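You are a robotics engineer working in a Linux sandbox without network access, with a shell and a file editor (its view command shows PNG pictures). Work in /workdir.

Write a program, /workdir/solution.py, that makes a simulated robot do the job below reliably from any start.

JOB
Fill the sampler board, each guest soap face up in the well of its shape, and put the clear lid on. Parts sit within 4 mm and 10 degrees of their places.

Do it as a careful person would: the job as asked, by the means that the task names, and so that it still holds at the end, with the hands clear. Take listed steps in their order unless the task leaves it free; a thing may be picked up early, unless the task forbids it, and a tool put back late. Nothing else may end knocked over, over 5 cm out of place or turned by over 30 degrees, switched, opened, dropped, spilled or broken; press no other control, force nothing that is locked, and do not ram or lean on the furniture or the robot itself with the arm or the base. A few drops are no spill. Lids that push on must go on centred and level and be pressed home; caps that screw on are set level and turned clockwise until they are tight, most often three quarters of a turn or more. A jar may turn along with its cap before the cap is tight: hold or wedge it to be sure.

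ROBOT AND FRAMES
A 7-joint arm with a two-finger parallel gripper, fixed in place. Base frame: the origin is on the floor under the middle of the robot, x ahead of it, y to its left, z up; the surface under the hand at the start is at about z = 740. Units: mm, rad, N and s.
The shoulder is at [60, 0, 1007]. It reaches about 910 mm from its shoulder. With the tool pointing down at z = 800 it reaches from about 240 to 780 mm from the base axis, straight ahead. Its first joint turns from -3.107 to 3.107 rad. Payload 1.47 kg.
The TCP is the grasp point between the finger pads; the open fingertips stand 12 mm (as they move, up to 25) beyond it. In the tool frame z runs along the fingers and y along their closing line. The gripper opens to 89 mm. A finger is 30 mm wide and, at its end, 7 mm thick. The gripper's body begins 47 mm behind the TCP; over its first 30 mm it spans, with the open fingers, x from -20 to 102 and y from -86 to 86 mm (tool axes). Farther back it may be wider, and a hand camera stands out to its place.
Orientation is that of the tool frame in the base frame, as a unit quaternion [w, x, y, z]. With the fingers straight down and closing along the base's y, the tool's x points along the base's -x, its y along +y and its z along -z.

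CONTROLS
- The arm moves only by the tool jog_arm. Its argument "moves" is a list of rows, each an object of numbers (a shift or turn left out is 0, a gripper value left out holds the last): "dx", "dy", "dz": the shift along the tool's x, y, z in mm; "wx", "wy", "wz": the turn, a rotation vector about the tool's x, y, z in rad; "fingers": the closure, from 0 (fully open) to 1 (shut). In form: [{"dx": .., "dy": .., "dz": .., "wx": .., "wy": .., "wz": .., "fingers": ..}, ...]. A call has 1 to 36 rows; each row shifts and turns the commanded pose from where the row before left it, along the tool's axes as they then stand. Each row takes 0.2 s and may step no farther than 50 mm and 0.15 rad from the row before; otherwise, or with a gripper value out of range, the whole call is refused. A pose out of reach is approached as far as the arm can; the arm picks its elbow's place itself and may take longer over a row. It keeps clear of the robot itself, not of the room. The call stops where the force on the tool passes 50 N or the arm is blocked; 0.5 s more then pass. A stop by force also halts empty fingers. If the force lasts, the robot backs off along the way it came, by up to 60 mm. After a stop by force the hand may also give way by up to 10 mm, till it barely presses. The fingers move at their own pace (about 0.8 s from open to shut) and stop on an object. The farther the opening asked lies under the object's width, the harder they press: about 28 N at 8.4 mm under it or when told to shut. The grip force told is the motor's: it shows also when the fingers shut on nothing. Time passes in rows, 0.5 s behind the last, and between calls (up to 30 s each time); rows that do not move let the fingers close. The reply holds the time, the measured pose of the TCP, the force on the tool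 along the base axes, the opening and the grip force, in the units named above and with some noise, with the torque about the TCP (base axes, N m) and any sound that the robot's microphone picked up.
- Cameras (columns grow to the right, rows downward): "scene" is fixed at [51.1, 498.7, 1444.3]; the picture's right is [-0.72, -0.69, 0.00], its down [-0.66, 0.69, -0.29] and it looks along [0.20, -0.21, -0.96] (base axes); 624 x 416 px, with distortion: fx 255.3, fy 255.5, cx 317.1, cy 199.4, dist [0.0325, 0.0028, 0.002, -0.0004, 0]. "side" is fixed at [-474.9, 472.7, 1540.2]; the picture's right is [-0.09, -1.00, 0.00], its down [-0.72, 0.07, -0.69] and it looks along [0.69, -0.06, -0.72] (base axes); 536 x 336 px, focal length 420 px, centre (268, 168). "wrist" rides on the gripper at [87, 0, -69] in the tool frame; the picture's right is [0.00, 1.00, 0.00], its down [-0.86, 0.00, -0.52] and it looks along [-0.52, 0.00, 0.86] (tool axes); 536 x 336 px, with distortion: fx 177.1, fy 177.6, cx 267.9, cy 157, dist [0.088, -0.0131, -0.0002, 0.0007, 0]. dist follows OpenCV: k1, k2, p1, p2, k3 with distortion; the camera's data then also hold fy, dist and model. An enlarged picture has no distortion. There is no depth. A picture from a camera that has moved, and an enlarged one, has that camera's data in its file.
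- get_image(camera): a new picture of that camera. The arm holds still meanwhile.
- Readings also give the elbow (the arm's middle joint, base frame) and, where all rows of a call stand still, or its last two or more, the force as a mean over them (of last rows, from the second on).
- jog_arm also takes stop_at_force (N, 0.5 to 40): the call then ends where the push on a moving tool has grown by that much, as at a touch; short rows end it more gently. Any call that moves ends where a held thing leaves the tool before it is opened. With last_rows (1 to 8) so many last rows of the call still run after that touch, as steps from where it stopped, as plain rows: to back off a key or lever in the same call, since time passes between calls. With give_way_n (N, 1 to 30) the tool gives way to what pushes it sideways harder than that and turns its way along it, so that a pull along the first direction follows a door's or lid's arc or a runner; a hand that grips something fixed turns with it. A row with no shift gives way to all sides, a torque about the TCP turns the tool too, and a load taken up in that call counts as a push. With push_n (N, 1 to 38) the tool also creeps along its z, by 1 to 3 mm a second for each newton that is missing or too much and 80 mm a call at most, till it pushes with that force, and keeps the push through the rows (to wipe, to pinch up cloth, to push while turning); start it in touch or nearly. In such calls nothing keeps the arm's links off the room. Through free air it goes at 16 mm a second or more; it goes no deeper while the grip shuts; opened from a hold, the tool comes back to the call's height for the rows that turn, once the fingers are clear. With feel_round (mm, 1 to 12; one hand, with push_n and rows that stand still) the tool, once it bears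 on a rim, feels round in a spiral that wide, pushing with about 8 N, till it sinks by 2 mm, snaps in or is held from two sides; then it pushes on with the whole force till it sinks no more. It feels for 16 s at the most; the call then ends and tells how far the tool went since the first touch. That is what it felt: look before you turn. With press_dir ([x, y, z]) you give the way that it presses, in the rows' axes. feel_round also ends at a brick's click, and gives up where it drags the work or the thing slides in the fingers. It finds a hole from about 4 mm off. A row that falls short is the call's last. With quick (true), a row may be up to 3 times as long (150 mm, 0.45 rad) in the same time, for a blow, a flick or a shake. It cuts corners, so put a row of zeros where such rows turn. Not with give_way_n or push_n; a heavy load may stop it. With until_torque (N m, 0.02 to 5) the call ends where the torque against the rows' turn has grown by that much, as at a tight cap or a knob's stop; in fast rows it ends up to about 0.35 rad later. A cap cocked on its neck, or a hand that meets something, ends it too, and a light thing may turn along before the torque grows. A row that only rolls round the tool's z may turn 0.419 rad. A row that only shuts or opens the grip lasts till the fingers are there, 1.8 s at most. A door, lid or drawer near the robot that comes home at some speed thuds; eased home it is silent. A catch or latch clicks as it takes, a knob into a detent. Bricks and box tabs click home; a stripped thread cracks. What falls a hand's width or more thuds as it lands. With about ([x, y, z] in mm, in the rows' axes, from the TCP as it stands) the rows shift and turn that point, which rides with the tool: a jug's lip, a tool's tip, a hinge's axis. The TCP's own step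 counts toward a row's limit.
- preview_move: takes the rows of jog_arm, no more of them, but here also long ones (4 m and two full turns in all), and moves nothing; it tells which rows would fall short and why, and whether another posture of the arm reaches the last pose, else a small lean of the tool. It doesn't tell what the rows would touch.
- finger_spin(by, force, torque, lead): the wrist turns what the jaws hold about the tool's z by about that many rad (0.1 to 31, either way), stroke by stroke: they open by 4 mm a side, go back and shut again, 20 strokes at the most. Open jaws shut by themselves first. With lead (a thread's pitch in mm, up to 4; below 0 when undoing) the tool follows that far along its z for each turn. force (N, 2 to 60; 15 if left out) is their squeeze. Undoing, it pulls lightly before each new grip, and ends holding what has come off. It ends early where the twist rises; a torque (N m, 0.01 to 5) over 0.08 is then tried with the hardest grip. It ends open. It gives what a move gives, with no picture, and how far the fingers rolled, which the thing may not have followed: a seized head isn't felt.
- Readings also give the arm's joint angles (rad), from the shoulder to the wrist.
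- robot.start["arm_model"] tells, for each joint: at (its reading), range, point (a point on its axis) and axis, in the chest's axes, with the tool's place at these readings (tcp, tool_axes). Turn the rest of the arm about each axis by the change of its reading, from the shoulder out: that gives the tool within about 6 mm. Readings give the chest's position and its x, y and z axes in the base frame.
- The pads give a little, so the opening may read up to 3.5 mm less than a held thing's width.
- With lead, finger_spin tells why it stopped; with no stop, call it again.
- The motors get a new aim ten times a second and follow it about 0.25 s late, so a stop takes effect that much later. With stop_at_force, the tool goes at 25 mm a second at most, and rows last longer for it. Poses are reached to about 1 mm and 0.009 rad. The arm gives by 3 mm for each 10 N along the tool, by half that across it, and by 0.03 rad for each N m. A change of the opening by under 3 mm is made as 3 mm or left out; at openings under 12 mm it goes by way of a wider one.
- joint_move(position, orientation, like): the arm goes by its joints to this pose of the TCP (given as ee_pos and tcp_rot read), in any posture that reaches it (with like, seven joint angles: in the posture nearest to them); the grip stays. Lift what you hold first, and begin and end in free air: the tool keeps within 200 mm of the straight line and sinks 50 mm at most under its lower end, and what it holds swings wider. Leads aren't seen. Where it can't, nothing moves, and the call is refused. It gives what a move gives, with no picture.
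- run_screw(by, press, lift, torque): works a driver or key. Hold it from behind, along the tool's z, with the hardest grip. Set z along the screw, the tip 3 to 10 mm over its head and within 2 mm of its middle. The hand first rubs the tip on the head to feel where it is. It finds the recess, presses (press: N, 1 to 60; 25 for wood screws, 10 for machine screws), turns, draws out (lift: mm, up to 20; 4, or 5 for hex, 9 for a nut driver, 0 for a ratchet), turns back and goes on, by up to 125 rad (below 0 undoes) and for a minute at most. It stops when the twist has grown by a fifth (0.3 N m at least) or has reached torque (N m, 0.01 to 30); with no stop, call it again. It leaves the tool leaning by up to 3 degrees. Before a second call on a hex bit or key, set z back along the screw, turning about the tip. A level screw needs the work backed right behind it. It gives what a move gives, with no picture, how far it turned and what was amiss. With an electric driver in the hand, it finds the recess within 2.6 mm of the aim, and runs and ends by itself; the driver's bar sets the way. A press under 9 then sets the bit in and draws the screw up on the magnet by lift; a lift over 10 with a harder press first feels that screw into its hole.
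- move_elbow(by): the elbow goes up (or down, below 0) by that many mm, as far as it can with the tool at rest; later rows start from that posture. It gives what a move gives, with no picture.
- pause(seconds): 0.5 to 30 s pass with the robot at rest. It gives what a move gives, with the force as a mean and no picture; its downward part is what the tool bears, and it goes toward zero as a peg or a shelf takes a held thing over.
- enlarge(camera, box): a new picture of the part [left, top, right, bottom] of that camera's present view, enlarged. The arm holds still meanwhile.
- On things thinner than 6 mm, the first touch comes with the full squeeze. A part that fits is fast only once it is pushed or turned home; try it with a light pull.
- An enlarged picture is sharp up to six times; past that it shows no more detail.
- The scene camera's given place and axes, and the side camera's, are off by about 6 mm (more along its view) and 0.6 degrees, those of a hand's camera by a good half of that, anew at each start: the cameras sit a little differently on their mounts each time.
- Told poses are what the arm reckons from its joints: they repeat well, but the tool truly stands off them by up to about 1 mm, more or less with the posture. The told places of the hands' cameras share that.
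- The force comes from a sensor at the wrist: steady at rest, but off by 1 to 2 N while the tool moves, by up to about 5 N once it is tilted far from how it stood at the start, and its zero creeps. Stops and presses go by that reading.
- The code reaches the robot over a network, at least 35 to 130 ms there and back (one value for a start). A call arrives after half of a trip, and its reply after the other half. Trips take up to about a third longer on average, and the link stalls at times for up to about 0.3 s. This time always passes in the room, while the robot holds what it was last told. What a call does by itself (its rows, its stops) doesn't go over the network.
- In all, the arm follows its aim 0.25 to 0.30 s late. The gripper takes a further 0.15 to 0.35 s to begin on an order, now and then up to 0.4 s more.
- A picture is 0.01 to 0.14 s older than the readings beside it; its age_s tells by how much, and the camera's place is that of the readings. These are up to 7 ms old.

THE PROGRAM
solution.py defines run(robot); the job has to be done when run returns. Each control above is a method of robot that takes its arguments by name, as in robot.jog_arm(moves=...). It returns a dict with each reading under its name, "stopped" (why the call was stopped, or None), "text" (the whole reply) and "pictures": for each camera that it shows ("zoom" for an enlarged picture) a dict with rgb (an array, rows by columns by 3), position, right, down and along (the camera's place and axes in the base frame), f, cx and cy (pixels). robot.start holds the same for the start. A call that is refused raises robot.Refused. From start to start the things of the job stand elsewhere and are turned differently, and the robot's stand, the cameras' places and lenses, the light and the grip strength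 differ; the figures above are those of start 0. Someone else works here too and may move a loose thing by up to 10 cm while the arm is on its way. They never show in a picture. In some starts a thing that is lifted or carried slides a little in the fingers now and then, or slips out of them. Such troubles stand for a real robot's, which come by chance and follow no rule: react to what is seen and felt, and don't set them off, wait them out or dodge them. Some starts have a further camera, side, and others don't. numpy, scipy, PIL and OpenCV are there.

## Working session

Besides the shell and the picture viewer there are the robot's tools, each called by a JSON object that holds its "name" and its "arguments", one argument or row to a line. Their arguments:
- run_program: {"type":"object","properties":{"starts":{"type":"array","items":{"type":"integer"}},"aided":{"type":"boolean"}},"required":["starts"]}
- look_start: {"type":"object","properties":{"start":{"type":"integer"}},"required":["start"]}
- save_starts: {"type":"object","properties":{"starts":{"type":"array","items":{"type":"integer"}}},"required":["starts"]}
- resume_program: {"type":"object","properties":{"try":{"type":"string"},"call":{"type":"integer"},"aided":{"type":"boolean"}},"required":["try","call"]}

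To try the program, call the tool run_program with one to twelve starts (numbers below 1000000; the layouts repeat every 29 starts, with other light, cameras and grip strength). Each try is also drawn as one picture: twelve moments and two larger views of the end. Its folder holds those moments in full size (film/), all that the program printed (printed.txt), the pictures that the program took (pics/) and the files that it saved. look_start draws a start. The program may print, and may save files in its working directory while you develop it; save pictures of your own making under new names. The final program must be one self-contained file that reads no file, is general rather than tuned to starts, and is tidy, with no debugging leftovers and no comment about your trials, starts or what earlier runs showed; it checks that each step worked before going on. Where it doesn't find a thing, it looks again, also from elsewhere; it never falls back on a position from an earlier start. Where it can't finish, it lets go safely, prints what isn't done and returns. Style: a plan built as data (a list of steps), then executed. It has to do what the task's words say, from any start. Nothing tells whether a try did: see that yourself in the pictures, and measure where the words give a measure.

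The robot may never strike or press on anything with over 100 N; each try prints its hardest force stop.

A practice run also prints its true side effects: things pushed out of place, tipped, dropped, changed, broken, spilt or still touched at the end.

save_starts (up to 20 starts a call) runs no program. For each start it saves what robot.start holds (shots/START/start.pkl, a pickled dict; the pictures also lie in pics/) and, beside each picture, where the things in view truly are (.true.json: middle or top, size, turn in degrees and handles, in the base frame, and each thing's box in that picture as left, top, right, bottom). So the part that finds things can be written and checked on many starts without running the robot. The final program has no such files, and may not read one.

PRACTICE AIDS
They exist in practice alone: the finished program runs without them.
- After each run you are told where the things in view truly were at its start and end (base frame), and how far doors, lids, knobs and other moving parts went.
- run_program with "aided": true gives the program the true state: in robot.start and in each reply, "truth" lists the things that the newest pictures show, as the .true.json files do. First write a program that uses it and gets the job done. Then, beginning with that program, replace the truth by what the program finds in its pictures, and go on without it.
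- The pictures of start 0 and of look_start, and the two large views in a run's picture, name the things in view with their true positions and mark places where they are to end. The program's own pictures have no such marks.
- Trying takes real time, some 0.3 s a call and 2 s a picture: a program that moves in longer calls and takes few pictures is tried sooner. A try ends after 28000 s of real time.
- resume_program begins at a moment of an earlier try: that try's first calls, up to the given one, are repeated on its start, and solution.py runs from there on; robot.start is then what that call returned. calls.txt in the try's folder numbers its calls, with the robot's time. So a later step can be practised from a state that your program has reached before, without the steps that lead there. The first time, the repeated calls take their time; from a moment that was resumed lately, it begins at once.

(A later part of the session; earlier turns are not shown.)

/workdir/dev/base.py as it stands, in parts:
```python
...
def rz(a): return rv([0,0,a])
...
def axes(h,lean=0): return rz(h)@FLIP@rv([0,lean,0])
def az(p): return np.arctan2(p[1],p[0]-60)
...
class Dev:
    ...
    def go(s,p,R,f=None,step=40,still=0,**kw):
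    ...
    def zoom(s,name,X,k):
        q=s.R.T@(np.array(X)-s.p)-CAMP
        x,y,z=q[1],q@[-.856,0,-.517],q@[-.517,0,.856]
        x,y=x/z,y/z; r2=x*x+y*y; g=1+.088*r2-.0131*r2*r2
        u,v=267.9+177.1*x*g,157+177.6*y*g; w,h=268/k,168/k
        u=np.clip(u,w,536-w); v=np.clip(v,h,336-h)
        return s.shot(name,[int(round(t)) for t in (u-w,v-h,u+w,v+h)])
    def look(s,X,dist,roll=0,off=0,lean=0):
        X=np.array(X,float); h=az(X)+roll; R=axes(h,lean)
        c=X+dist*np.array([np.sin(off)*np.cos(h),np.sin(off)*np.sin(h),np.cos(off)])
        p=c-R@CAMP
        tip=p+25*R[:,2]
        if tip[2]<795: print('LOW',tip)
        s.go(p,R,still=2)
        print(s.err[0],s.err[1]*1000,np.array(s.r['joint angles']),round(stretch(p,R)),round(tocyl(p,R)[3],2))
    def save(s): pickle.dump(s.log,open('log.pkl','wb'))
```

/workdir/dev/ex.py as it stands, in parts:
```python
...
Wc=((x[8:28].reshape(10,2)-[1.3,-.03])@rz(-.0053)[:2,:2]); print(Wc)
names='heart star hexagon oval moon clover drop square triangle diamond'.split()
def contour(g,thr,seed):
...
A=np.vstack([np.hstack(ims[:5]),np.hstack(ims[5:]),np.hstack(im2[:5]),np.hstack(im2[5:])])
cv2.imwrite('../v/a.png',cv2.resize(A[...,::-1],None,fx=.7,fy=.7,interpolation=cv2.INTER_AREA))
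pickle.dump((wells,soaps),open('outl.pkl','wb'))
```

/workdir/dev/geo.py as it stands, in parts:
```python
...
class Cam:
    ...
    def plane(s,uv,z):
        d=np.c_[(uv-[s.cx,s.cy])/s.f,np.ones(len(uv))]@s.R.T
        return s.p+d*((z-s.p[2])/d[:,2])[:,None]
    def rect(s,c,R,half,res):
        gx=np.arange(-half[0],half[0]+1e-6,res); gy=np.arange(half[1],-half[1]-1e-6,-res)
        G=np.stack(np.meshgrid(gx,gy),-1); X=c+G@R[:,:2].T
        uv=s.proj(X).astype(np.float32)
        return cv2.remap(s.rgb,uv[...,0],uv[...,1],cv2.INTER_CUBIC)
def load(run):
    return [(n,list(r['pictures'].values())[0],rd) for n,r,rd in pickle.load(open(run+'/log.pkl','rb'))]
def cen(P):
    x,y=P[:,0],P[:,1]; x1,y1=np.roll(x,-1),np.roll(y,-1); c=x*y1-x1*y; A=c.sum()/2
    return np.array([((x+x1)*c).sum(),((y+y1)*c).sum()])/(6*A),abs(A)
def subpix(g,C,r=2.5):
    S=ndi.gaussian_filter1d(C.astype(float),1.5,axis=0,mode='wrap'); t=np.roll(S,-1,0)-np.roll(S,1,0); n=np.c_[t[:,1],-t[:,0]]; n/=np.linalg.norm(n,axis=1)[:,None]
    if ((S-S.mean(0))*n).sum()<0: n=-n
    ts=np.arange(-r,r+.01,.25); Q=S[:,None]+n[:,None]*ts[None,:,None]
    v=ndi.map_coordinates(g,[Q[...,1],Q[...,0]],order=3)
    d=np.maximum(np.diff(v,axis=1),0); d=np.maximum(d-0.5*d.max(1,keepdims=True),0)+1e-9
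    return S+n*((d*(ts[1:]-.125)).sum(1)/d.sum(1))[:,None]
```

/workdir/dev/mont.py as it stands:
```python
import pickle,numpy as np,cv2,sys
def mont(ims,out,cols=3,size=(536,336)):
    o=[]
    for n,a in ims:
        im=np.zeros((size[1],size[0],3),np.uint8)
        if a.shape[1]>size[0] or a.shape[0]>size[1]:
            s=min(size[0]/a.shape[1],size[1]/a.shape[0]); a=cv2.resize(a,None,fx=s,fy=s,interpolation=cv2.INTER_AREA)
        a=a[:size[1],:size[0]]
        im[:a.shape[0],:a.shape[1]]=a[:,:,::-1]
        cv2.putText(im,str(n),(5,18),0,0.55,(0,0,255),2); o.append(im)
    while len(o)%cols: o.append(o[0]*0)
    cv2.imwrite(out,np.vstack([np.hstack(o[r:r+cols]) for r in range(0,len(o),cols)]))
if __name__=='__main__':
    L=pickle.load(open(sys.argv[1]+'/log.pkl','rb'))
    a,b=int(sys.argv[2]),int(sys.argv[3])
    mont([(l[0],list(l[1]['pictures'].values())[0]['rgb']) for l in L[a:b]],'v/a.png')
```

View /workdir/v/a.png

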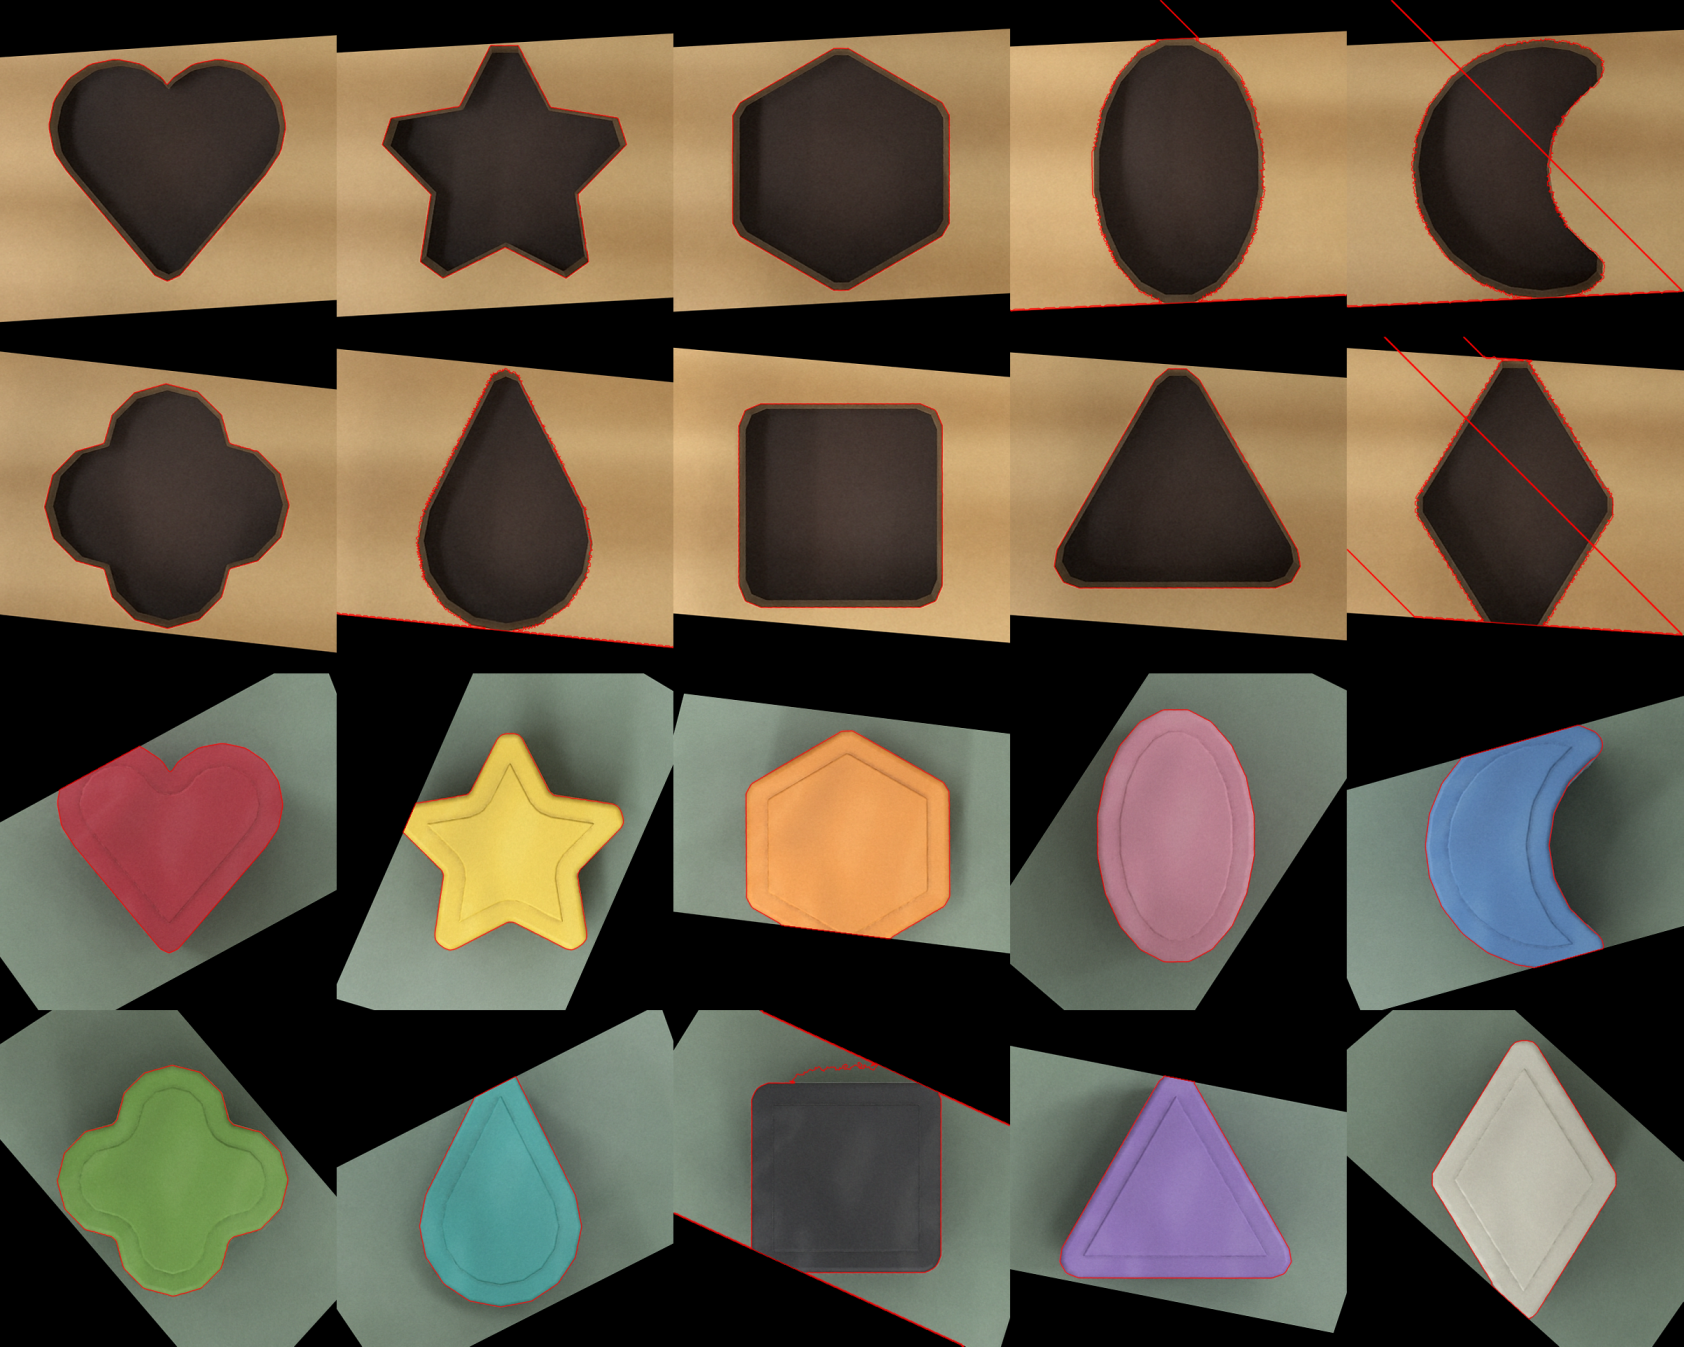

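```bash
cd /workdir; sed -i 's/^        print(s.err\[0\].*$//' dev/base.py; cat dev/base.py > solution.py; cat >> solution.py <<'E'
def run(robot):
    d=Dev(robot); T=d.T
    b=np.array(T['sampler']['centre']); b[2]=761; Rb=rz(np.radians(T['sampler']['yaw']))
    def up():
        e=d.r['elbow']; d.r=robot.move_elbow(by=300); print('elbow',e,d.r['elbow'],d.r['joint angles'],d.r['time_s'],d.r['stopped'],np.array(d.r['ee_pos'])-d.p)
    for roll,off,lean,dist in [(0,.2,0,300),(1.3,.2,0,240),(2.7,.2,0,300),(-1.8,.2,0,240),(-1.8,.65,0,270),(1.3,0,.4,230),(1.3,.8,-.35,260),(0,.8,-.3,300),(0,0,.4,300)]:
        d.look(b,dist,roll,off,lean); d.zoom(f'board{roll}_{off}_{lean}',b,1.7)
    up()
    for j,y in enumerate((30,-30)):
        for i in range(5):
            X=b+Rb@[(i-2)*57,y,0]
            d.look(X,190,0,0,.543); d.zoom(f'well{j}{i}',X,5.2)
    up()
    for k in ('moon','star','drop','hexagon','oval','clover','heart','square','triangle','diamond'):
        X=np.array(T[k]['centre']); X[2]=764
        d.look(X,190,1.57 if np.hypot(X[0]-60,X[1])<380 else 0,0,.543); d.zoom(k,X,5.2)
    up()
    for k in ('square','oval','triangle'):
        X=np.array(T[k]['centre']); X[2]=752
        for h in (0,.5):
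            d.look(X,230,1.57+h,1.2,-.75); d.zoom(k+'side',X,6)
    d.go(d.p+[0,0,100],axes(az(d.p)))
    up()
    X=b+Rb@[-153,-68,-10]
    d.look(X,240,-2.2,1.15,-.65); d.zoom('boardside',X,6)
    X=b+Rb@[0,-68,-10]
    d.look(X,240,-1.9,1.1,-.65); d.zoom('boardside',X,6)
    d.go(d.p+[0,0,100],axes(az(d.p)))
    X=np.array(T['clear']['centre']); Rl=rz(np.radians(T['clear']['yaw']))
    d.go([X[0],X[1],950],axes(az(X)))
    for roll,off,lean,dist in [(1.3,.1,.4,260),(-1.7,.1,.4,260),(0,0,.5,320),(-1.57,1.1,-.6,300),(1.57,1.1,-.6,300)]:
        d.look(X,dist,roll,off,lean); d.zoom(f'lid{roll}_{off}',X,1.5)
        d.zoom(f'knob{roll}_{off}',X+[0,0,15],6)
        d.zoom(f'lidc{roll}_{off}',X+Rl@[np.sign(roll+.1)*150,np.sign(roll+.1)*65,-15],6)
        if off>1: d.go([X[0],X[1],950],axes(az(X)))
    d.save()
E
```

```text
(no output)
```

{"name": "run_program", "arguments": {
  "starts": [14],
  "aided": true
}}

```text
start 14: the program ran to its end; ended at 141 s after 103 calls; force stops 0; side effects: none; picture: runs/007_start14/film.png
truly, at the start (base frame, mm): sampler board middle [546.0, 107.0, 750.0], turned -9.0 degrees; heart guest soap middle [481.0, 380.0, 752.0], turned 163.0 degrees; star guest soap middle [437.0, -38.0, 752.0], turned 2.0 degrees; hexagon guest soap middle [281.0, 382.0, 752.0], turned 20.0 degrees; oval guest soap middle [341.0, 469.0, 752.0], turned -36.0 degrees; moon guest soap middle [279.0, 75.0, 752.0], turned -49.0 degrees; clover guest soap middle [296.0, 159.0, 752.0], turned 83.0 degrees; drop guest soap middle [556.0, -69.0, 752.0], turned -13.0 degrees; square guest soap middle [410.0, 334.0, 752.0], turned 11.0 degrees; triangle guest soap middle [546.0, 450.0, 752.0], turned 148.0 degrees; diamond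 guest soap middle [415.0, 250.0, 752.0], turned -152.0 degrees; clear sampler lid middle [478.0, -327.0, 771.0], turned 118.0 degrees
truly, at the end (base frame, mm): sampler board middle [546.0, 107.0, 750.0], turned -9.0 degrees; heart guest soap middle [481.0, 380.0, 752.0], turned 163.0 degrees; star guest soap middle [437.0, -38.0, 752.0], turned 2.0 degrees; hexagon guest soap middle [281.0, 382.0, 752.0], turned 20.0 degrees; oval guest soap middle [341.0, 469.0, 752.0], turned -36.0 degrees; moon guest soap middle [279.0, 75.0, 752.0], turned -49.0 degrees; clover guest soap middle [296.0, 159.0, 752.0], turned 83.0 degrees; drop guest soap middle [556.0, -69.0, 752.0], turned -13.0 degrees; square guest soap middle [410.0, 334.0, 752.0], turned 11.0 degrees; triangle guest soap middle [546.0, 450.0, 752.0], turned 148.0 degrees; diamond guest soap middle [415.0, 250.0, 752.0], turned -152.0 degrees; clear sampler lid middle [478.0, -327.0, 771.0], turned 118.0 degrees
elbow [27.1, -50.0, 1298.9] [27.1, -50.0, 1298.9] [0.63, -0.351, -0.408, 2.515, -0.255, 0.565, 0.19] 35.0 None [-0.209  0.314  2.322]
SHORT [559.781  63.637 846.579] [560.0, 63.7, 849.6] None
elbow [188.8, -0.1, 1275.1] [188.8, -0.1, 1275.1] [-0.037, 0.271, 0.096, 2.344, -0.26, -0.016, 0.208] 52.7 None [ 0.036  0.067 -0.979]
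SHORT [261.906 348.996 849.579] [258.4, 346.7, 851.5] None
elbow [62.0, 0.9, 1305.0] [62.0, 0.9, 1305.0] [0.422, -0.169, 0.002, 2.871, -0.775, -0.133, 0.606] 82.1 None [-1.325  0.354 -1.079]
SHORT [252.263 522.262 843.373] [252.3, 523.5, 839.7] None
elbow [203.0, 135.0, 1230.9] [203.0, 135.0, 1230.9] [0.675, 0.55, 0.298, 1.379, -0.164, 1.236, 0.091] 101.5 None [ 0.489 -1.211  0.527]
```

```bash
cd /workdir; cat > /tmp/m.py <<'E'
import sys; sys.path.insert(0,'dev')
from mont import *; from geo import load
L=load('runs/007_start14')
mont([(L[i][0],L[i][1]['rgb']) for i in (29,30,31,33,35,36,47,48,50)],'v/a.png')
E
python3 /tmp/m.py
```

```text
(no output)
```

View /workdir/v/a.png

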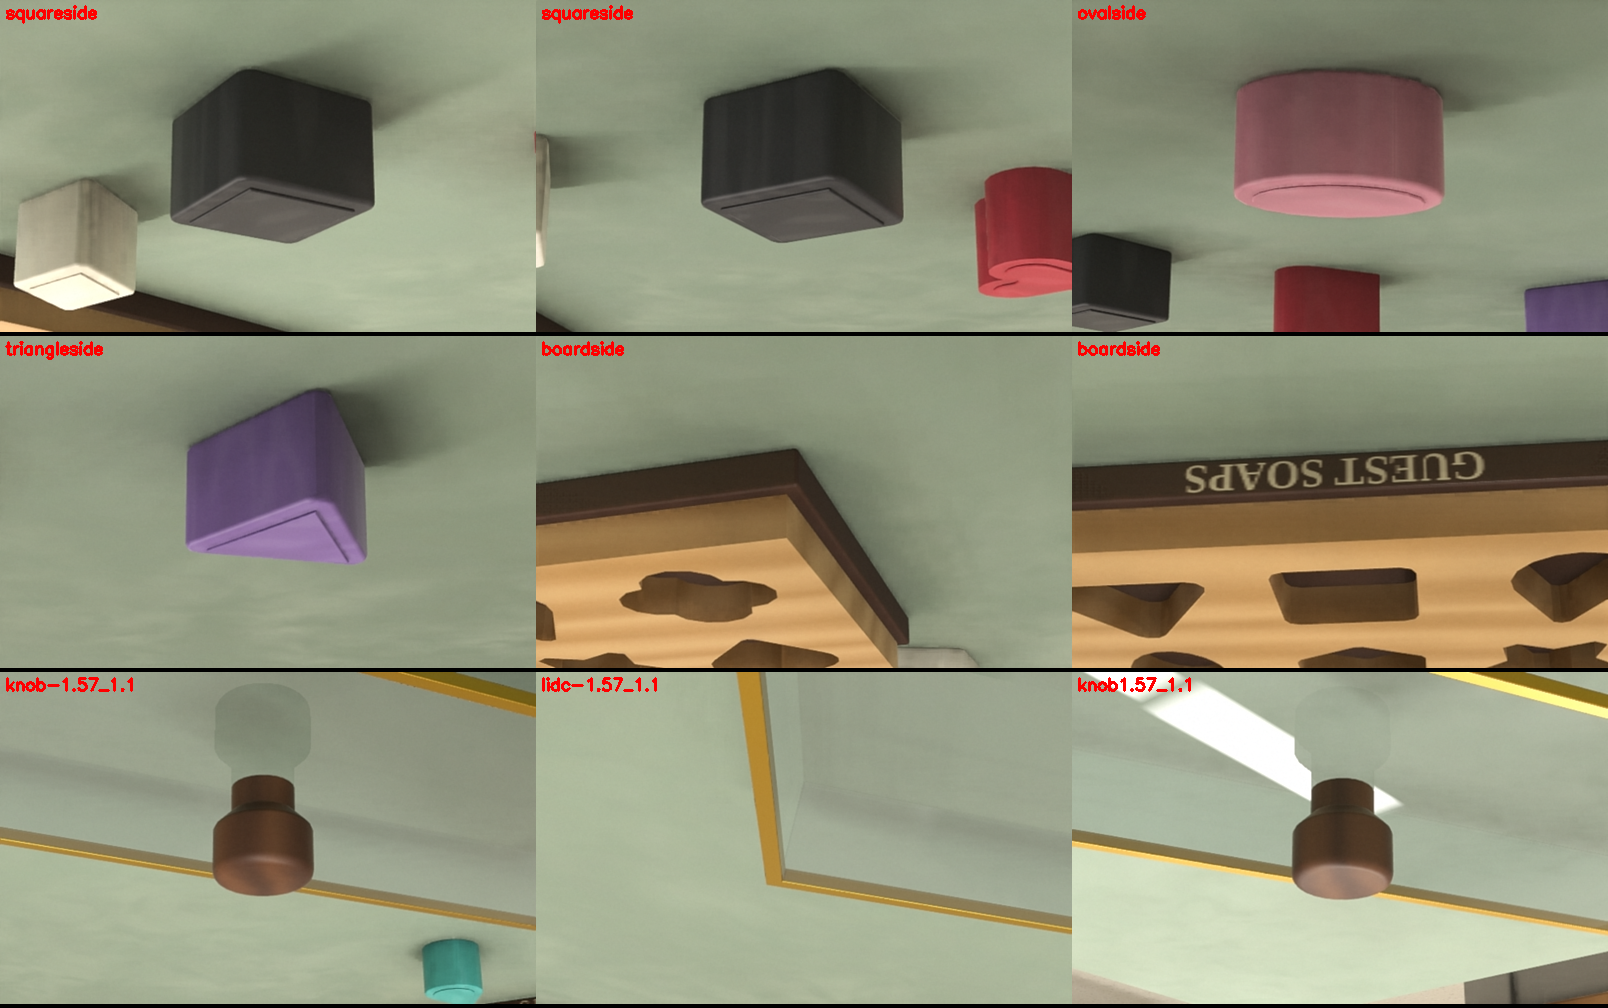

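```bash
cd /workdir/dev; cat > ba2.py <<'E'
from geo import *
import warnings; warnings.simplefilter('ignore')
L=load('../runs/007_start14')
b0=np.array([546,107,761.]); Rb=rz(np.radians(-9))
W=np.array([[-113.897,33.077],[-57.059,29.928],[-0.159,29.927],[56.803,29.942],[112.285,29.98],[-113.907,-29.984],[-57.058,-32.533],[-0.177,-29.986],[56.801,-30.013],[113.793,-29.999]])
obs=[]
for k,(n,p,rd) in enumerate(L[:9]):
    c=Cam(p); g=p['rgb'][...,0].astype(float)
    G=cv2.GaussianBlur(g,(0,0),.6)
    bg=cv2.morphologyEx(G,cv2.MORPH_CLOSE,np.ones((81,81),np.uint8))
    m=(G<.72*bg).astype(np.uint8)
    for C in cv2.findContours(m,cv2.RETR_LIST,cv2.CHAIN_APPROX_NONE)[0]:
        C=C[:,0]
        if len(C)<40 or C.min()<3 or C[:,0].max()>532 or C[:,1].max()>328: continue
        X=(c.plane(C,761)-b0)@Rb; ce,A=cen(X[:,:2]); j=np.linalg.norm(W-ce,axis=1).argmin()
        if np.linalg.norm(W[j]-ce)<12 and 700<A<1500: obs.append((k,j,subpix(g,C),A))
def res(x,ret=False):
    he=x[:7]; z=x[7]; Wc=x[8:28].reshape(10,2); A=x[28:38]; ex=x[38:].reshape(-1,6)
    r=[]
    cams=[Cam(L[k][1],he,ex[k]) for k in range(9)]
    for k,j,C,_ in obs:
        X=(cams[k].plane(C,z)-b0)@Rb; ce,a=cen(X[:,:2])
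        r.append(np.r_[(ce-Wc[j])/.15,(np.sqrt(a)-A[j])/.3])
    if ret: return np.array(r)
    r=np.ravel(r); r=np.sign(r)*np.sqrt(2*np.sqrt(1+r*r)-2)
    return np.r_[r,(ex/[.4,.4,.4,.0007,.0007,.0007]).ravel(),he[6]/.01]
x=np.r_[np.zeros(7),761,W.ravel(),np.ones(10)*33,np.zeros(9*6)]
s=least_squares(res,x,x_scale='jac',max_nfev=60); x=s.x
print(s.status,s.cost,'he',x[:3],x[3:7]*1000,'z',x[7]); print(x[38:].reshape(-1,6)*[1,1,1,1e3,1e3,1e3]); print(np.median(np.abs(res(x,True)),0)*[.15,.15,.3])
Wc=x[8:28].reshape(10,2); G=np.array([[(i-2)*57,y] for y in (30,-30) for i in range(5)]); I=[1,2,3,5,7,8,9]
f=lambda q:((Wc-q[:2])@rz(q[2])[:2,:2]-G*q[3])
q=least_squares(lambda q:f(q)[I].ravel(),[0,0,0,1]).x; print(q,q[3]*57); print(f(q))
he=x[:7]; zb=x[7]; b0=np.r_[b0[:2],zb]+Rb@[q[0],q[1],0]; Rb=Rb@rz(q[2]); Wc=f(q)
pickle.dump((he,zb,b0,Rb),open('cal14.pkl','wb'))
names='heart star hexagon oval moon clover drop square triangle diamond'.split()
def contour(g,thr,seed):
    m=(g<thr).astype(np.uint8); n,lab=cv2.connectedComponents(m); m=ndi.binary_fill_holes(lab==lab[seed]).astype(np.uint8)
    return max(cv2.findContours(m,cv2.RETR_EXTERNAL,cv2.CHAIN_APPROX_NONE)[0],key=len)[:,0]
wells={};ims=[]
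for j,nm in enumerate(names):
    c=Cam(L[9+j][1],he); C0=np.r_[G[j],0.]
    im=c.rect(b0+Rb@C0,Rb,(28,28),.125); valid=ndi.binary_erosion(im.sum(2)>0,iterations=3,border_value=1)
    g=im[...,0].astype(float); Gs=cv2.GaussianBlur(g,(0,0),1); 
    bg=cv2.morphologyEx(np.where(valid,Gs,0),cv2.MORPH_CLOSE,np.ones((401,401),np.uint8))
    C=contour(Gs/np.maximum(bg,1)+~valid,.6,(224,200 if nm=='moon' else 224))
    S=subpix(g,C,4); P=np.c_[S[:,0]*.125-28,28-S[:,1]*.125]; ce,A=cen(P); P+=(Wc[j]-ce)
    wells[nm]=P; print(nm,'shift',Wc[j]-ce,'size',np.ptp(P,axis=0),(P.min(0)+P.max(0))/2)
    im=im.copy(); cv2.polylines(im,[(S*16).astype(np.int32)],True,(255,0,0),1,cv2.LINE_AA,4); ims.append(im[::1,::1])
T={t['name'].split()[0]:(*t['centre'][:2],t['yaw']) for t in __import__('json').load(open('../shots/14/pics/000_scene.true.json'))['things']}
D={n:p for n,p,_ in L}; soaps={}; im2=[]
for nm in names:
    c=Cam(D[nm],he); t=T[nm]
    im=c.rect(np.array([t[0],t[1],zb+1]),rz(np.radians(t[2])),(28,28),.125); valid=im.sum(2)>0
    f=np.log(im.astype(float)+8); f=cv2.GaussianBlur(f,(0,0),1)
    col=np.median(f[210:240,(175 if nm=='moon' else 210):(205 if nm=='moon' else 240)].reshape(-1,3),0); tab=np.median(f[valid][:9000],0)
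    if nm!='diamond': f=f-f.mean(2,keepdims=True); col-=col.mean(); tab-=tab.mean()
    g=((f-col)@(tab-col))/((tab-col)@(tab-col)); g[~valid]=1
    C=contour(g,.5,(224,190 if nm=='moon' else 224))
    F=im.astype(float); S=ndi.gaussian_filter1d(C.astype(float),3,axis=0,mode='wrap'); tt=np.roll(S,-1,0)-np.roll(S,1,0); n=np.c_[tt[:,1],-tt[:,0]]; n/=np.linalg.norm(n,axis=1)[:,None]
    ts=np.arange(-4,4.01,.25); Q=S[:,None]+n[:,None]*ts[None,:,None]
    v=np.stack([ndi.map_coordinates(F[...,k],[Q[...,1],Q[...,0]],order=3) for k in range(3)],-1); v=ndi.gaussian_filter1d(v,2,axis=0,mode='wrap')
    d=np.linalg.norm(np.diff(v,axis=1),axis=2); d=np.maximum(d-.5*d.max(1,keepdims=True),0); S=S+n*((d*(ts[1:]-.125)).sum(1)/d.sum(1))[:,None]
    P=np.c_[S[:,0]*.125-28,28-S[:,1]*.125]
    soaps[nm]=P; print(nm,'soap',np.ptp(P,axis=0),(P.min(0)+P.max(0))/2)
    im=im.copy(); cv2.polylines(im,[(S*16).astype(np.int32)],True,(255,0,0),1,cv2.LINE_AA,4); im2.append(im)
A=np.vstack([np.hstack(ims[:5]),np.hstack(ims[5:]),np.hstack(im2[:5]),np.hstack(im2[5:])])
cv2.imwrite('../v/a.png',cv2.resize(A[...,::-1],None,fx=.55,fy=.55,interpolation=cv2.INTER_AREA))
pickle.dump((wells,soaps),open('outl.pkl','wb'))
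E
python3 ba2.py
```

```text
2 13.139790411773863 he [ 0.73   3.432 -2.04 ] [-1.204 -0.454  1.339 -1.341] z 761.6943432069381
[[-0.06  -0.124  0.072 -0.153  0.063  0.084]
 [ 0.048 -0.002 -0.107  0.034  0.031  0.118]
 [-0.115  0.131 -0.112  0.176  0.153  0.025]
 [-0.099  0.011  0.257  0.018  0.093 -0.284]
 [ 0.194  0.029  0.139  0.197  0.122 -0.481]
 [ 0.074  0.058 -0.094  0.052  0.066 -0.253]
 [-0.234 -0.154 -0.132  0.193  0.25   0.049]
 [ 0.217 -0.06   0.154  0.247  0.216  0.499]
 [-0.024  0.112 -0.176  0.088  0.001  0.146]]
[0.02  0.023 0.073]
[ 0.683 -1.66   0.003  1.001] 57.065578591976085
[[ 0.092  3.173]
 [ 0.027 -0.001]
 [-0.015 -0.021]
 [-0.017 -0.01 ]
 [-1.571 -0.002]
 [-0.01   0.008]
 [-0.037 -2.557]
 [-0.023  0.013]
 [ 0.018  0.001]
 [ 0.02   0.01 ]]
heart shift [0.377 0.021] size [42.269 39.579] [ 0.069 -0.384]
star shift [0.466 0.413] size [43.653 41.571] [0.013 1.457]
hexagon shift [0.465 0.281] size [38.845 43.299] [-0.012 -0.022]
oval shift [0.293 0.538] size [30.306 47.366] [-0.016 -0.007]
moon shift [0.248 0.352] size [33.95  46.235] [-1.244 -0.016]
clover shift [ 0.197 -0.22 ] size [43.718 43.52 ] [-0.013 -0.032]
drop shift [0.317 0.148] size [31.364 46.904] [-0.098  0.812]
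square shift [0.561 0.241] size [36.467 36.466] [-0.025  0.009]
triangle shift [0.599 0.373] size [43.972 39.225] [-0.003  4.891]
diamond shift [0.079 0.997] size [35.148 51.956] [0.02  0.012]
heart soap [40.262 37.483] [-0.652  2.196]
star soap [40.611 39.011] [-0.14  -1.395]
hexagon soap [36.807 41.281] [ 0.098 -1.737]
oval soap [28.3   45.477] [ 0.704 -1.008]
moon soap [31.808 44.412] [ 1.512 -0.83 ]
clover soap [41.301 41.298] [-1.067 -0.929]
drop soap [29.16 44.17] [ 0.017 -1.61 ]
square soap [34.085 34.086] [-0.478 -1.661]
triangle soap [41.641 37.237] [-0.864  1.751]
diamond soap [32.899 49.755] [1.038 1.359]
```

View /workdir/v/a.png

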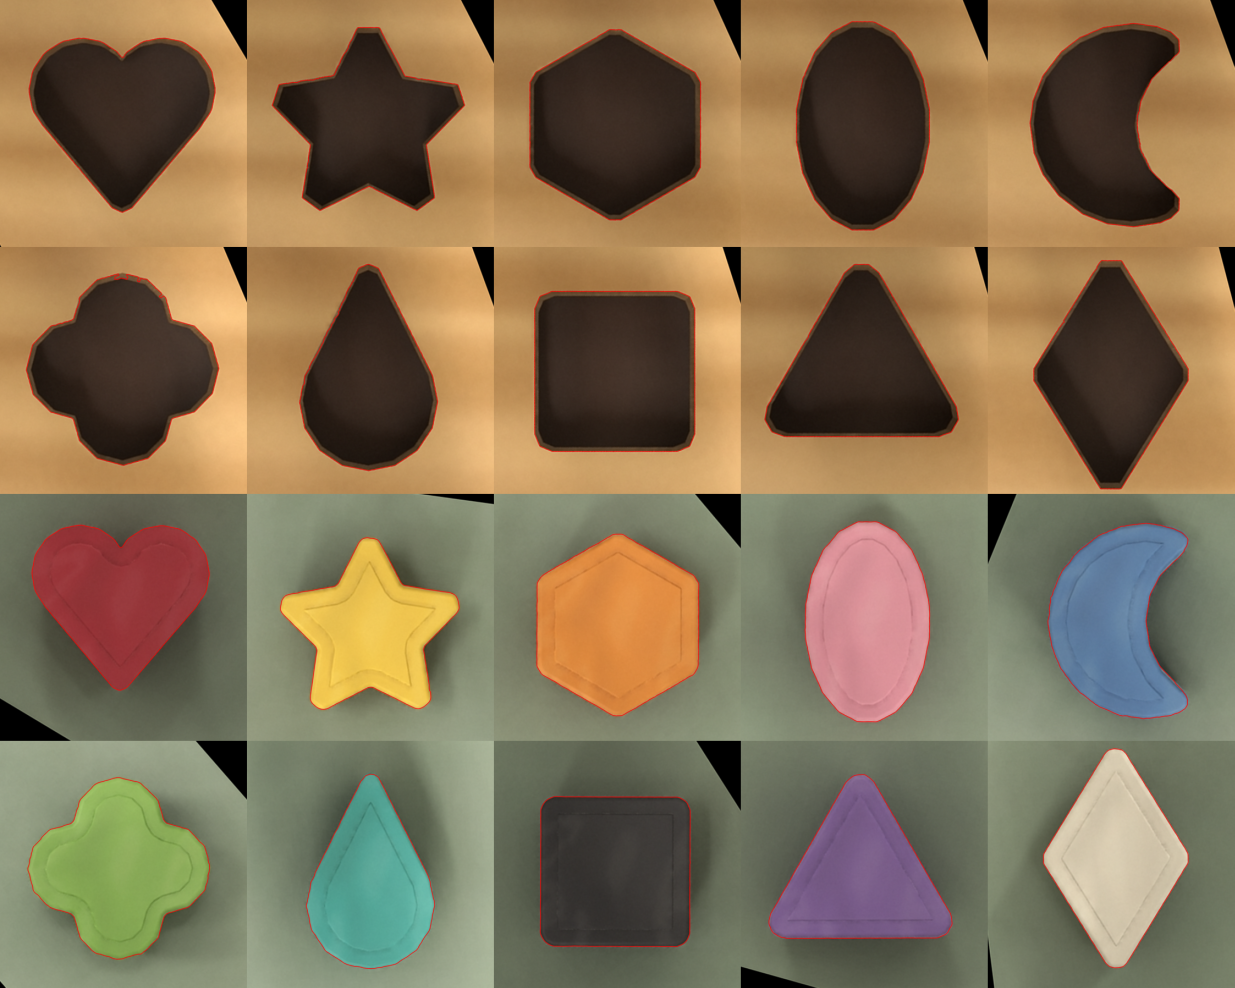

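```bash
cd /workdir/dev; cat > t.py <<'E'
from geo import *
def reg(a,b):
    # warp the sharper picture b into a, assuming integer pixel centres
    s=a['f']/b['f']; g=cv2.GaussianBlur(b['rgb'].astype(np.float32).mean(2),(0,0),.55/s)
    M=np.array([[s,0,a['cx']-s*b['cx']],[0,s,a['cy']-s*b['cy']]])
    w=cv2.warpAffine(g,M,a['rgb'].shape[1::-1],flags=cv2.INTER_CUBIC); m=cv2.erode(cv2.warpAffine(np.ones_like(g),M,w.shape[::-1]),np.ones((7,7)))>.99
    ys,xs=np.nonzero(m); A=a['rgb'].astype(np.float32).mean(2)
    def r(x): return ndi.map_coordinates(A,[ys+x[1],xs+x[0]],order=3)*x[2]+x[3]-w[ys,xs]
    return least_squares(r,[0.1,0.1,1,0],diff_step=1e-2,x_scale=[1,1,.1,10]).x[:2],s
for run,I in (('../runs/006_start13',(53,56,59,62)),('../runs/007_start14',(37,40,43,46,49))):
    L=load(run)
    for i in I: print(L[i][0],reg(L[i][1],L[i+1][1]),reg(L[i][1],L[i+2][1]))
E
python3 t.py
cat > tab.py <<'E'
from geo import *
from scipy.spatial import cKDTree
wells,soaps=pickle.load(open('outl.pkl','rb'))
ORD=dict(heart=1,star=5,hexagon=6,oval=2,moon=1,clover=4,drop=1,square=4,triangle=3,diamond=2)
def R2(a): return rz(a)[:2,:2]
def ccw(P):
    x,y=P.T; return P if (x*np.roll(y,-1)-np.roll(x,-1)*y).sum()>0 else P[::-1]
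def sd(Q,P):
    C=P.astype(np.float32)[:,None]; return np.array([cv2.pointPolygonTest(C,(float(a),float(b)),True) for a,b in Q])
def copies(P,n):
    return [ (P*[s,1])@R2(2*np.pi*k/n).T for k in range(n) for s in (1,-1)]
def build(H,n):
    # H runs counter-clockwise from the +y axis through half a sector
    sec=np.vstack([(H*[-1,1])[::-1],H]); P=np.vstack([sec@R2(2*np.pi*k/n).T for k in range(n)])
    return P[np.linalg.norm(P-np.roll(P,1,0),axis=1)>.15]
def segd(Q,P):
    A=P;B=np.roll(P,-1,0);d=B-A; t=np.clip(((Q[:,None]-A)*d).sum(2)/(d*d).sum(1),0,1); e=Q[:,None]-A-t[...,None]*d
    D=np.linalg.norm(e,axis=2); j=D.argmin(1); i=np.arange(len(Q)); return D[i,j]*np.sign(e[i,j,0]*d[j,1]-e[i,j,1]*d[j,0]+1e-12)
def simplify(P,n,tol):
    P=ccw(P); Cs=copies(P,n); S=np.mean([C[cKDTree(C).query(P)[1]] for C in Cs],0); S=ndi.gaussian_filter1d(S,1,axis=0,mode='wrap')
    a=np.arctan2(-S[:,0],S[:,1]); i=np.argmin(np.abs(a)); S=np.roll(S,-i,0); a=np.roll(a,-i)
    j=np.argmin(np.abs((a-np.pi/n+np.pi)%(2*np.pi)-np.pi))
    H=cv2.approxPolyDP(S[:j+1].astype(np.float32)[:,None],tol,False)[:,0].astype(float)
    e=np.array([-np.sin(np.pi/n),np.cos(np.pi/n)])
    def mk(x):
        return np.vstack([[0,x[0]],x[2:].reshape(-1,2),e*x[1]])
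    x0=np.r_[H[0,1],H[-1]@e,H[1:-1].ravel()]; Q=P[::2]
    x=least_squares(lambda x:np.r_[segd(Q,build(mk(x),n)),.3*(x-x0)],x0).x
    H=np.round(mk(x),1); r=segd(P,build(H,n)); return H,r
out={}
for nm,n in ORD.items():
    W=wells[nm]; S=soaps[nm]
    if nm=='moon': W=W@R2(np.pi/2).T; S=S@R2(np.pi/2).T
    W=W-[cen(W)[0][0],0]
    a=least_squares(lambda a:segd((W[::3]@R2(a[0]).T)*[-1,1],ccw(W@R2(a[0]).T)[::2]),[0.001]).x[0]; W=W@R2(a).T
    Hw,rw=simplify(W,n,.15); PW=build(Hw,n)
    S=S-cen(S)[0]+cen(W)[0]
    x=least_squares(lambda x:segd(S[::2]@R2(x[2]).T+x[:2],PW)+x[3],[0,0,0,1.2],loss='soft_l1',f_scale=.1).x
    S=S@R2(x[2]).T+x[:2]
    y=least_squares(lambda y:segd((S[::3]@R2(y[1]).T+[y[0],0])*[-1,1],ccw(S@R2(y[1]).T+[y[0],0])[::2]),[0.01,0.001]).x; S=S@R2(y[1]).T+[y[0],0]
    if n>1: S=S-cen(S)[0]
    Hs,rs=simplify(S,n,.12); g=-segd(S,PW)
    print(nm,len(Hw),len(Hs),'rms %.3f %.3f'%(rw.std(),rs.std()),'gap %.2f..%.2f mean %.2f'%(g.min(),g.max(),g.mean()),np.ptp(build(Hs,n),axis=0),cen(build(Hs,n))[0])
    out[nm]=(n,(Hs*[-1,1]+0.0).tolist(),(Hw*[-1,1]+0.0).tolist())
pickle.dump(out,open('tab.pkl','wb'))
for k,v in out.items(): print(k,v)
E
python3 tab.py
```

```text
lid2.3_0.1 (array([-0.353, -0.314]), 0.28759016090253375) (array([-0.439, -0.342]), 0.2912257702032025)
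lid-0.9_0.1 (array([-0.415, -0.21 ]), 0.29076290201944655) (array([0.   , 0.015]), 0.28482461763897793)
lid-0.9_0.75 (array([-0.388,  0.038]), 0.2909878519634617) (array([-0.428, -0.167]), 0.2901953418482344)
lid0.7_0.75 (array([-0.395, -0.174]), 0.2909878519634617) (array([0.037, 0.   ]), 0.2868015593094487)
lid1.3_0.1 (array([-0.255, -0.215]), 0.2571049640015157) (array([-0.263, -0.033]), 0.2545011252813203)
lid-1.7_0.1 (array([-0.229, -0.235]), 0.2571049640015157) (array([-0.103, -0.234]), 0.25488354620586023)
lid0_0 (array([-0.393, -0.306]), 0.2571049640015157) (array([-0.368, -0.203]), 0.2542150618209067)
lid-1.57_1.1 (array([-0.282, -0.167]), 0.2571049640015157) (array([-0.241, -0.255]), 0.25488354620586023)
lid1.57_1.1 (array([-0.219, -0.239]), 0.2571049640015157) (array([-0.187, -0.393]), 0.25488354620586023)
heart 14 16 rms 0.041 0.025 gap -1.05..1.47 mean 0.99 [40.4 37.5] [-0.     3.194]
star 4 5 rms 0.060 0.031 gap 0.95..1.42 mean 1.09 [40.681 38.99 ] [-0. -0.]
hexagon 3 3 rms 0.027 0.030 gap 0.95..1.14 mean 1.02 [36.78 41.2 ] [-0. -0.]
oval 7 7 rms 0.031 0.025 gap 0.91..1.13 mean 1.00 [28.2 45.4] [-0. -0.]
moon 19 20 rms 0.048 0.062 gap 0.71..1.42 mean 0.98 [44.4 31.8] [-0.    -1.787]
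clover 6 6 rms 0.120 0.063 gap -1.08..1.24 mean 0.92 [41.4 41.4] [-0.  0.]
drop 11 11 rms 0.073 0.040 gap 0.78..1.49 mean 1.00 [29.2 44.2] [ 0.    -2.744]
square 3 4 rms 0.023 0.019 gap 1.13..1.39 mean 1.23 [34. 34.] [-0.  0.]
triangle 4 5 rms 0.034 0.034 gap 0.93..1.28 mean 1.00 [41.657 37.058] [-0.  0.]
diamond 5 6 rms 0.029 0.018 gap 1.00..1.36 mean 1.08 [32.8 49.8] [-0. -0.]
heart (1, [[0.0, 13.3], [0.4, 13.7], [1.7, 15.5], [5.2, 17.7], [9.3, 18.5], [13.1, 17.8], [14.0, 17.4], [16.5, 15.6], [17.3, 14.9], [19.3, 11.8], [20.2, 7.6], [19.4, 3.4], [17.0, -0.2], [1.9, -18.0], [1.3, -18.5], [0.0, -19.0]], [[0.0, 14.9], [1.3, 16.4], [4.1, 18.3], [5.2, 18.8], [9.4, 19.5], [13.6, 18.7], [17.0, 16.5], [18.0, 15.5], [20.3, 12.1], [21.2, 7.6], [20.4, 3.1], [18.0, -0.5], [2.3, -19.1], [0.0, -20.2]])
star (5, [[0.0, 21.2], [1.5, 20.9], [2.3, 20.2], [7.1, 10.8], [7.5, 10.4]], [[0.0, 22.2], [2.4, 22.2], [2.6, 22.0], [8.1, 11.2]])
hexagon (6, [[0.0, 20.6], [1.1, 20.6], [9.2, 15.9]], [[0.0, 21.6], [1.3, 21.6], [9.7, 16.8]])
oval (2, [[0.0, 22.7], [2.3, 22.7], [6.5, 20.5], [10.1, 16.3], [12.7, 10.5], [14.1, 3.9], [14.1, 0.0]], [[0.0, 23.7], [2.5, 23.7], [7.1, 21.2], [11.0, 16.8], [13.7, 10.7], [15.1, 3.8], [15.1, 0.0]])
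moon (1, [[0.0, 5.0], [5.7, 5.9], [7.5, 6.8], [10.3, 8.3], [15.7, 13.4], [17.3, 14.4], [18.5, 14.6], [19.1, 14.4], [20.1, 13.6], [21.2, 11.1], [21.8, 8.3], [22.2, 4.8], [21.5, -0.7], [19.7, -5.2], [18.9, -6.5], [15.8, -10.5], [12.3, -13.3], [10.5, -14.5], [5.4, -16.5], [0.0, -17.2]], [[0.0, 6.1], [1.5, 6.2], [5.6, 7.0], [10.1, 9.2], [11.6, 10.5], [16.4, 15.6], [16.9, 15.7], [18.9, 15.6], [19.5, 15.5], [21.1, 13.9], [22.0, 11.7], [22.4, 10.5], [23.1, 5.3], [22.3, -1.2], [20.0, -6.7], [16.3, -11.4], [11.3, -15.3], [5.9, -17.4], [0.0, -18.2]])
clover (4, [[0.0, 20.7], [5.0, 19.4], [6.7, 17.8], [8.8, 15.7], [10.2, 11.2], [10.5, 10.5]], [[0.0, 21.7], [1.4, 19.6], [0.5, 21.7], [5.8, 20.3], [9.7, 16.3], [11.2, 11.2]])
drop (1, [[0.0, 22.7], [1.3, 22.3], [2.3, 21.0], [12.5, 0.6], [13.5, -1.8], [14.6, -7.1], [13.5, -12.6], [10.3, -17.4], [5.6, -20.5], [1.6, -21.3], [0.0, -21.5]], [[0.0, 24.3], [2.2, 23.4], [4.7, 18.4], [7.2, 13.0], [9.3, 9.0], [14.5, -1.1], [15.7, -7.0], [14.5, -13.0], [11.1, -18.0], [6.0, -21.4], [0.0, -22.6]])
square (4, [[0.0, 17.0], [14.0, 17.0], [15.0, 16.6], [16.0, 16.0]], [[0.0, 18.2], [14.2, 18.2], [17.0, 17.0]])
triangle (3, [[0.0, 23.4], [1.3, 23.3], [2.6, 22.4], [3.3, 21.6], [11.8, 6.8]], [[0.0, 24.5], [1.6, 24.5], [3.9, 22.5], [12.7, 7.3]])
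diamond (2, [[0.0, 24.9], [1.5, 24.6], [2.4, 23.7], [16.1, 1.6], [16.4, 1.0], [16.4, 0.0]], [[0.0, 25.9], [2.3, 25.9], [2.6, 25.5], [17.5, 1.4], [17.5, 0.0]])
```

```bash
cd /workdir/dev; cat > col.py <<'E'
from geo import *
import json
rows={}
tabs=[]
for i in range(29):
    s=pickle.load(open(f'../shots/{i}/start.pkl','rb'))
    for cam,p in s['pictures'].items():
        im=p['rgb'].astype(np.float32); Lg=np.log(cv2.GaussianBlur(im,(0,0),.7)+6); F=np.dstack([Lg[...,0]-Lg[...,1],Lg[...,2]-Lg[...,1],Lg.mean(2)])
        T=json.load(open(f'../shots/{i}/pics/000_{cam}.true.json'))['things']; ring=[]; got=[]
        for t in T:
            l,u,r,b=t['box']; nm=t['name'].split()[0]
            if min(l,u)<6 or r>im.shape[1]-6 or b>im.shape[0]-6: continue
            if 'soap' in t['name']:
                if cam=='wrist' and b>185: continue
                R=F[u-5:b+5,l-5:r+5].copy(); R[4:-4,4:-4]=np.nan; loc=np.nanmedian(R.reshape(-1,3),0); ring.append(loc)
                w,h=r-l,b-u; I=F[u+int(h*.33):b-int(h*.33)+1,l+int(w*.33):r-int(w*.33)+1].reshape(-1,3)
                got.append((nm,np.median(I,0),loc))
            elif nm=='sampler':
                I=F[u:b,l:r].reshape(-1,3); I=I[(I[:,0]-I[:,1]>.35)]; 
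                if len(I)>200: I=I[I[:,2]>np.median(I[:,2])]; got.append(('wood',np.median(I,0),None))
            elif nm=='clear':
                I=F[u:b,l:r].reshape(-1,3); I=I[np.argsort(I[:,1])[:60]]; got.append(('gold',np.median(I,0),None))
        if len(ring)<2: continue
        tab=np.median(ring,0); tabs.append(tab)
        for nm,c,loc in got: rows.setdefault((nm,),[]).append(np.r_[c-tab,np.nan if loc is None else c[2]-loc[2], {'scene':0,'wrist':1,'side':2}[cam]])
        rows.setdefault(('tabvar',),[]).extend([np.r_[r-tab,0,0] for r in ring])
print('table',np.percentile(tabs,[0,5,50,95,100],axis=0).T)
for k,v in rows.items():
    v=np.array(v); print(k[0].ljust(9),len(v),*[np.round(np.percentile(v[:,j],[2,50,98]),2) for j in range(4)],'wrist',np.round(np.median(v[v[:,4]==1],0)[:3],2) if (v[:,4]==1).any() else '')
E
python3 col.py
```

```text
Traceback (most recent call last):
  File "/workdir/dev/col.py", line 11, in <module>
    l,u,r,b=t['box']; nm=t['name'].split()[0]
            ~^^^^^^^
KeyError: 'box'
```

```bash
cd /workdir/dev; sed -i "s/            l,u,r,b=t\['box'\]; /            l,u,r,b=t.get('box',[0,0,0,0]); /" col.py; python3 col.py
```

```text
table [[-0.227 -0.159 -0.109 -0.059 -0.032]
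 [-0.192 -0.177 -0.132 -0.081 -0.025]
 [ 4.422  4.553  4.745  4.916  5.039]]
wood      79 [0.28 0.32 0.33] [-0.26 -0.24 -0.19] [0.04 0.12 0.23] [nan nan nan] wrist [ 0.31 -0.24  0.14]
heart     69 [0.8  1.   1.08] [0.18 0.23 0.26] [-0.73 -0.37 -0.08] [-0.73 -0.36 -0.13] wrist [ 1.02  0.24 -0.25]
star      70 [0.23 0.26 0.27] [-0.8  -0.71 -0.53] [-0.44  0.1   0.25] [-0.54 -0.01  0.18] wrist [ 0.26 -0.7   0.18]
hexagon   71 [0.47 0.54 0.56] [-0.62 -0.54 -0.36] [-0.46 -0.07  0.06] [-0.46 -0.05  0.06] wrist [ 0.53 -0.55 -0.05]
oval      70 [0.42 0.46 0.49] [0.19 0.22 0.23] [-0.24  0.19  0.35] [-0.2   0.24  0.35] wrist [0.46 0.22 0.28]
moon      70 [-0.25 -0.2  -0.14] [0.34 0.4  0.44] [-0.65 -0.01  0.15] [-0.72 -0.1   0.11] wrist [-0.19  0.39  0.05]
clover    72 [-0.2  -0.16 -0.12] [-0.54 -0.49 -0.38] [-0.51 -0.13  0.05] [-0.53 -0.11  0.07] wrist [-0.16 -0.51 -0.1 ]
drop      70 [-0.63 -0.55 -0.4 ] [0.03 0.08 0.1 ] [-0.7  -0.08  0.14] [-0.83 -0.19  0.05] wrist [-0.52  0.08  0.01]
square    71 [0.06 0.1  0.12] [0.1  0.13 0.15] [-1.12 -0.69 -0.41] [-1.08 -0.65 -0.4 ] wrist [ 0.11  0.14 -0.62]
triangle  70 [0.26 0.29 0.32] [0.46 0.53 0.56] [-0.46 -0.04  0.14] [-0.43 -0.01  0.1 ] wrist [0.31 0.54 0.05]
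diamond   73 [0.1  0.12 0.13] [0.01 0.04 0.05] [-0.07  0.35  0.53] [-0.09  0.43  0.54] wrist [0.13 0.04 0.46]
gold      69 [0.12 0.21 0.29] [-0.78 -0.34 -0.18] [-0.4  -0.13  0.26] [nan nan nan] wrist [ 0.25 -0.52 -0.16]
tabvar    706 [-0.01  0.    0.01] [-0.01  0.    0.02] [-0.12  0.    0.2 ] [0. 0. 0.] wrist 
```

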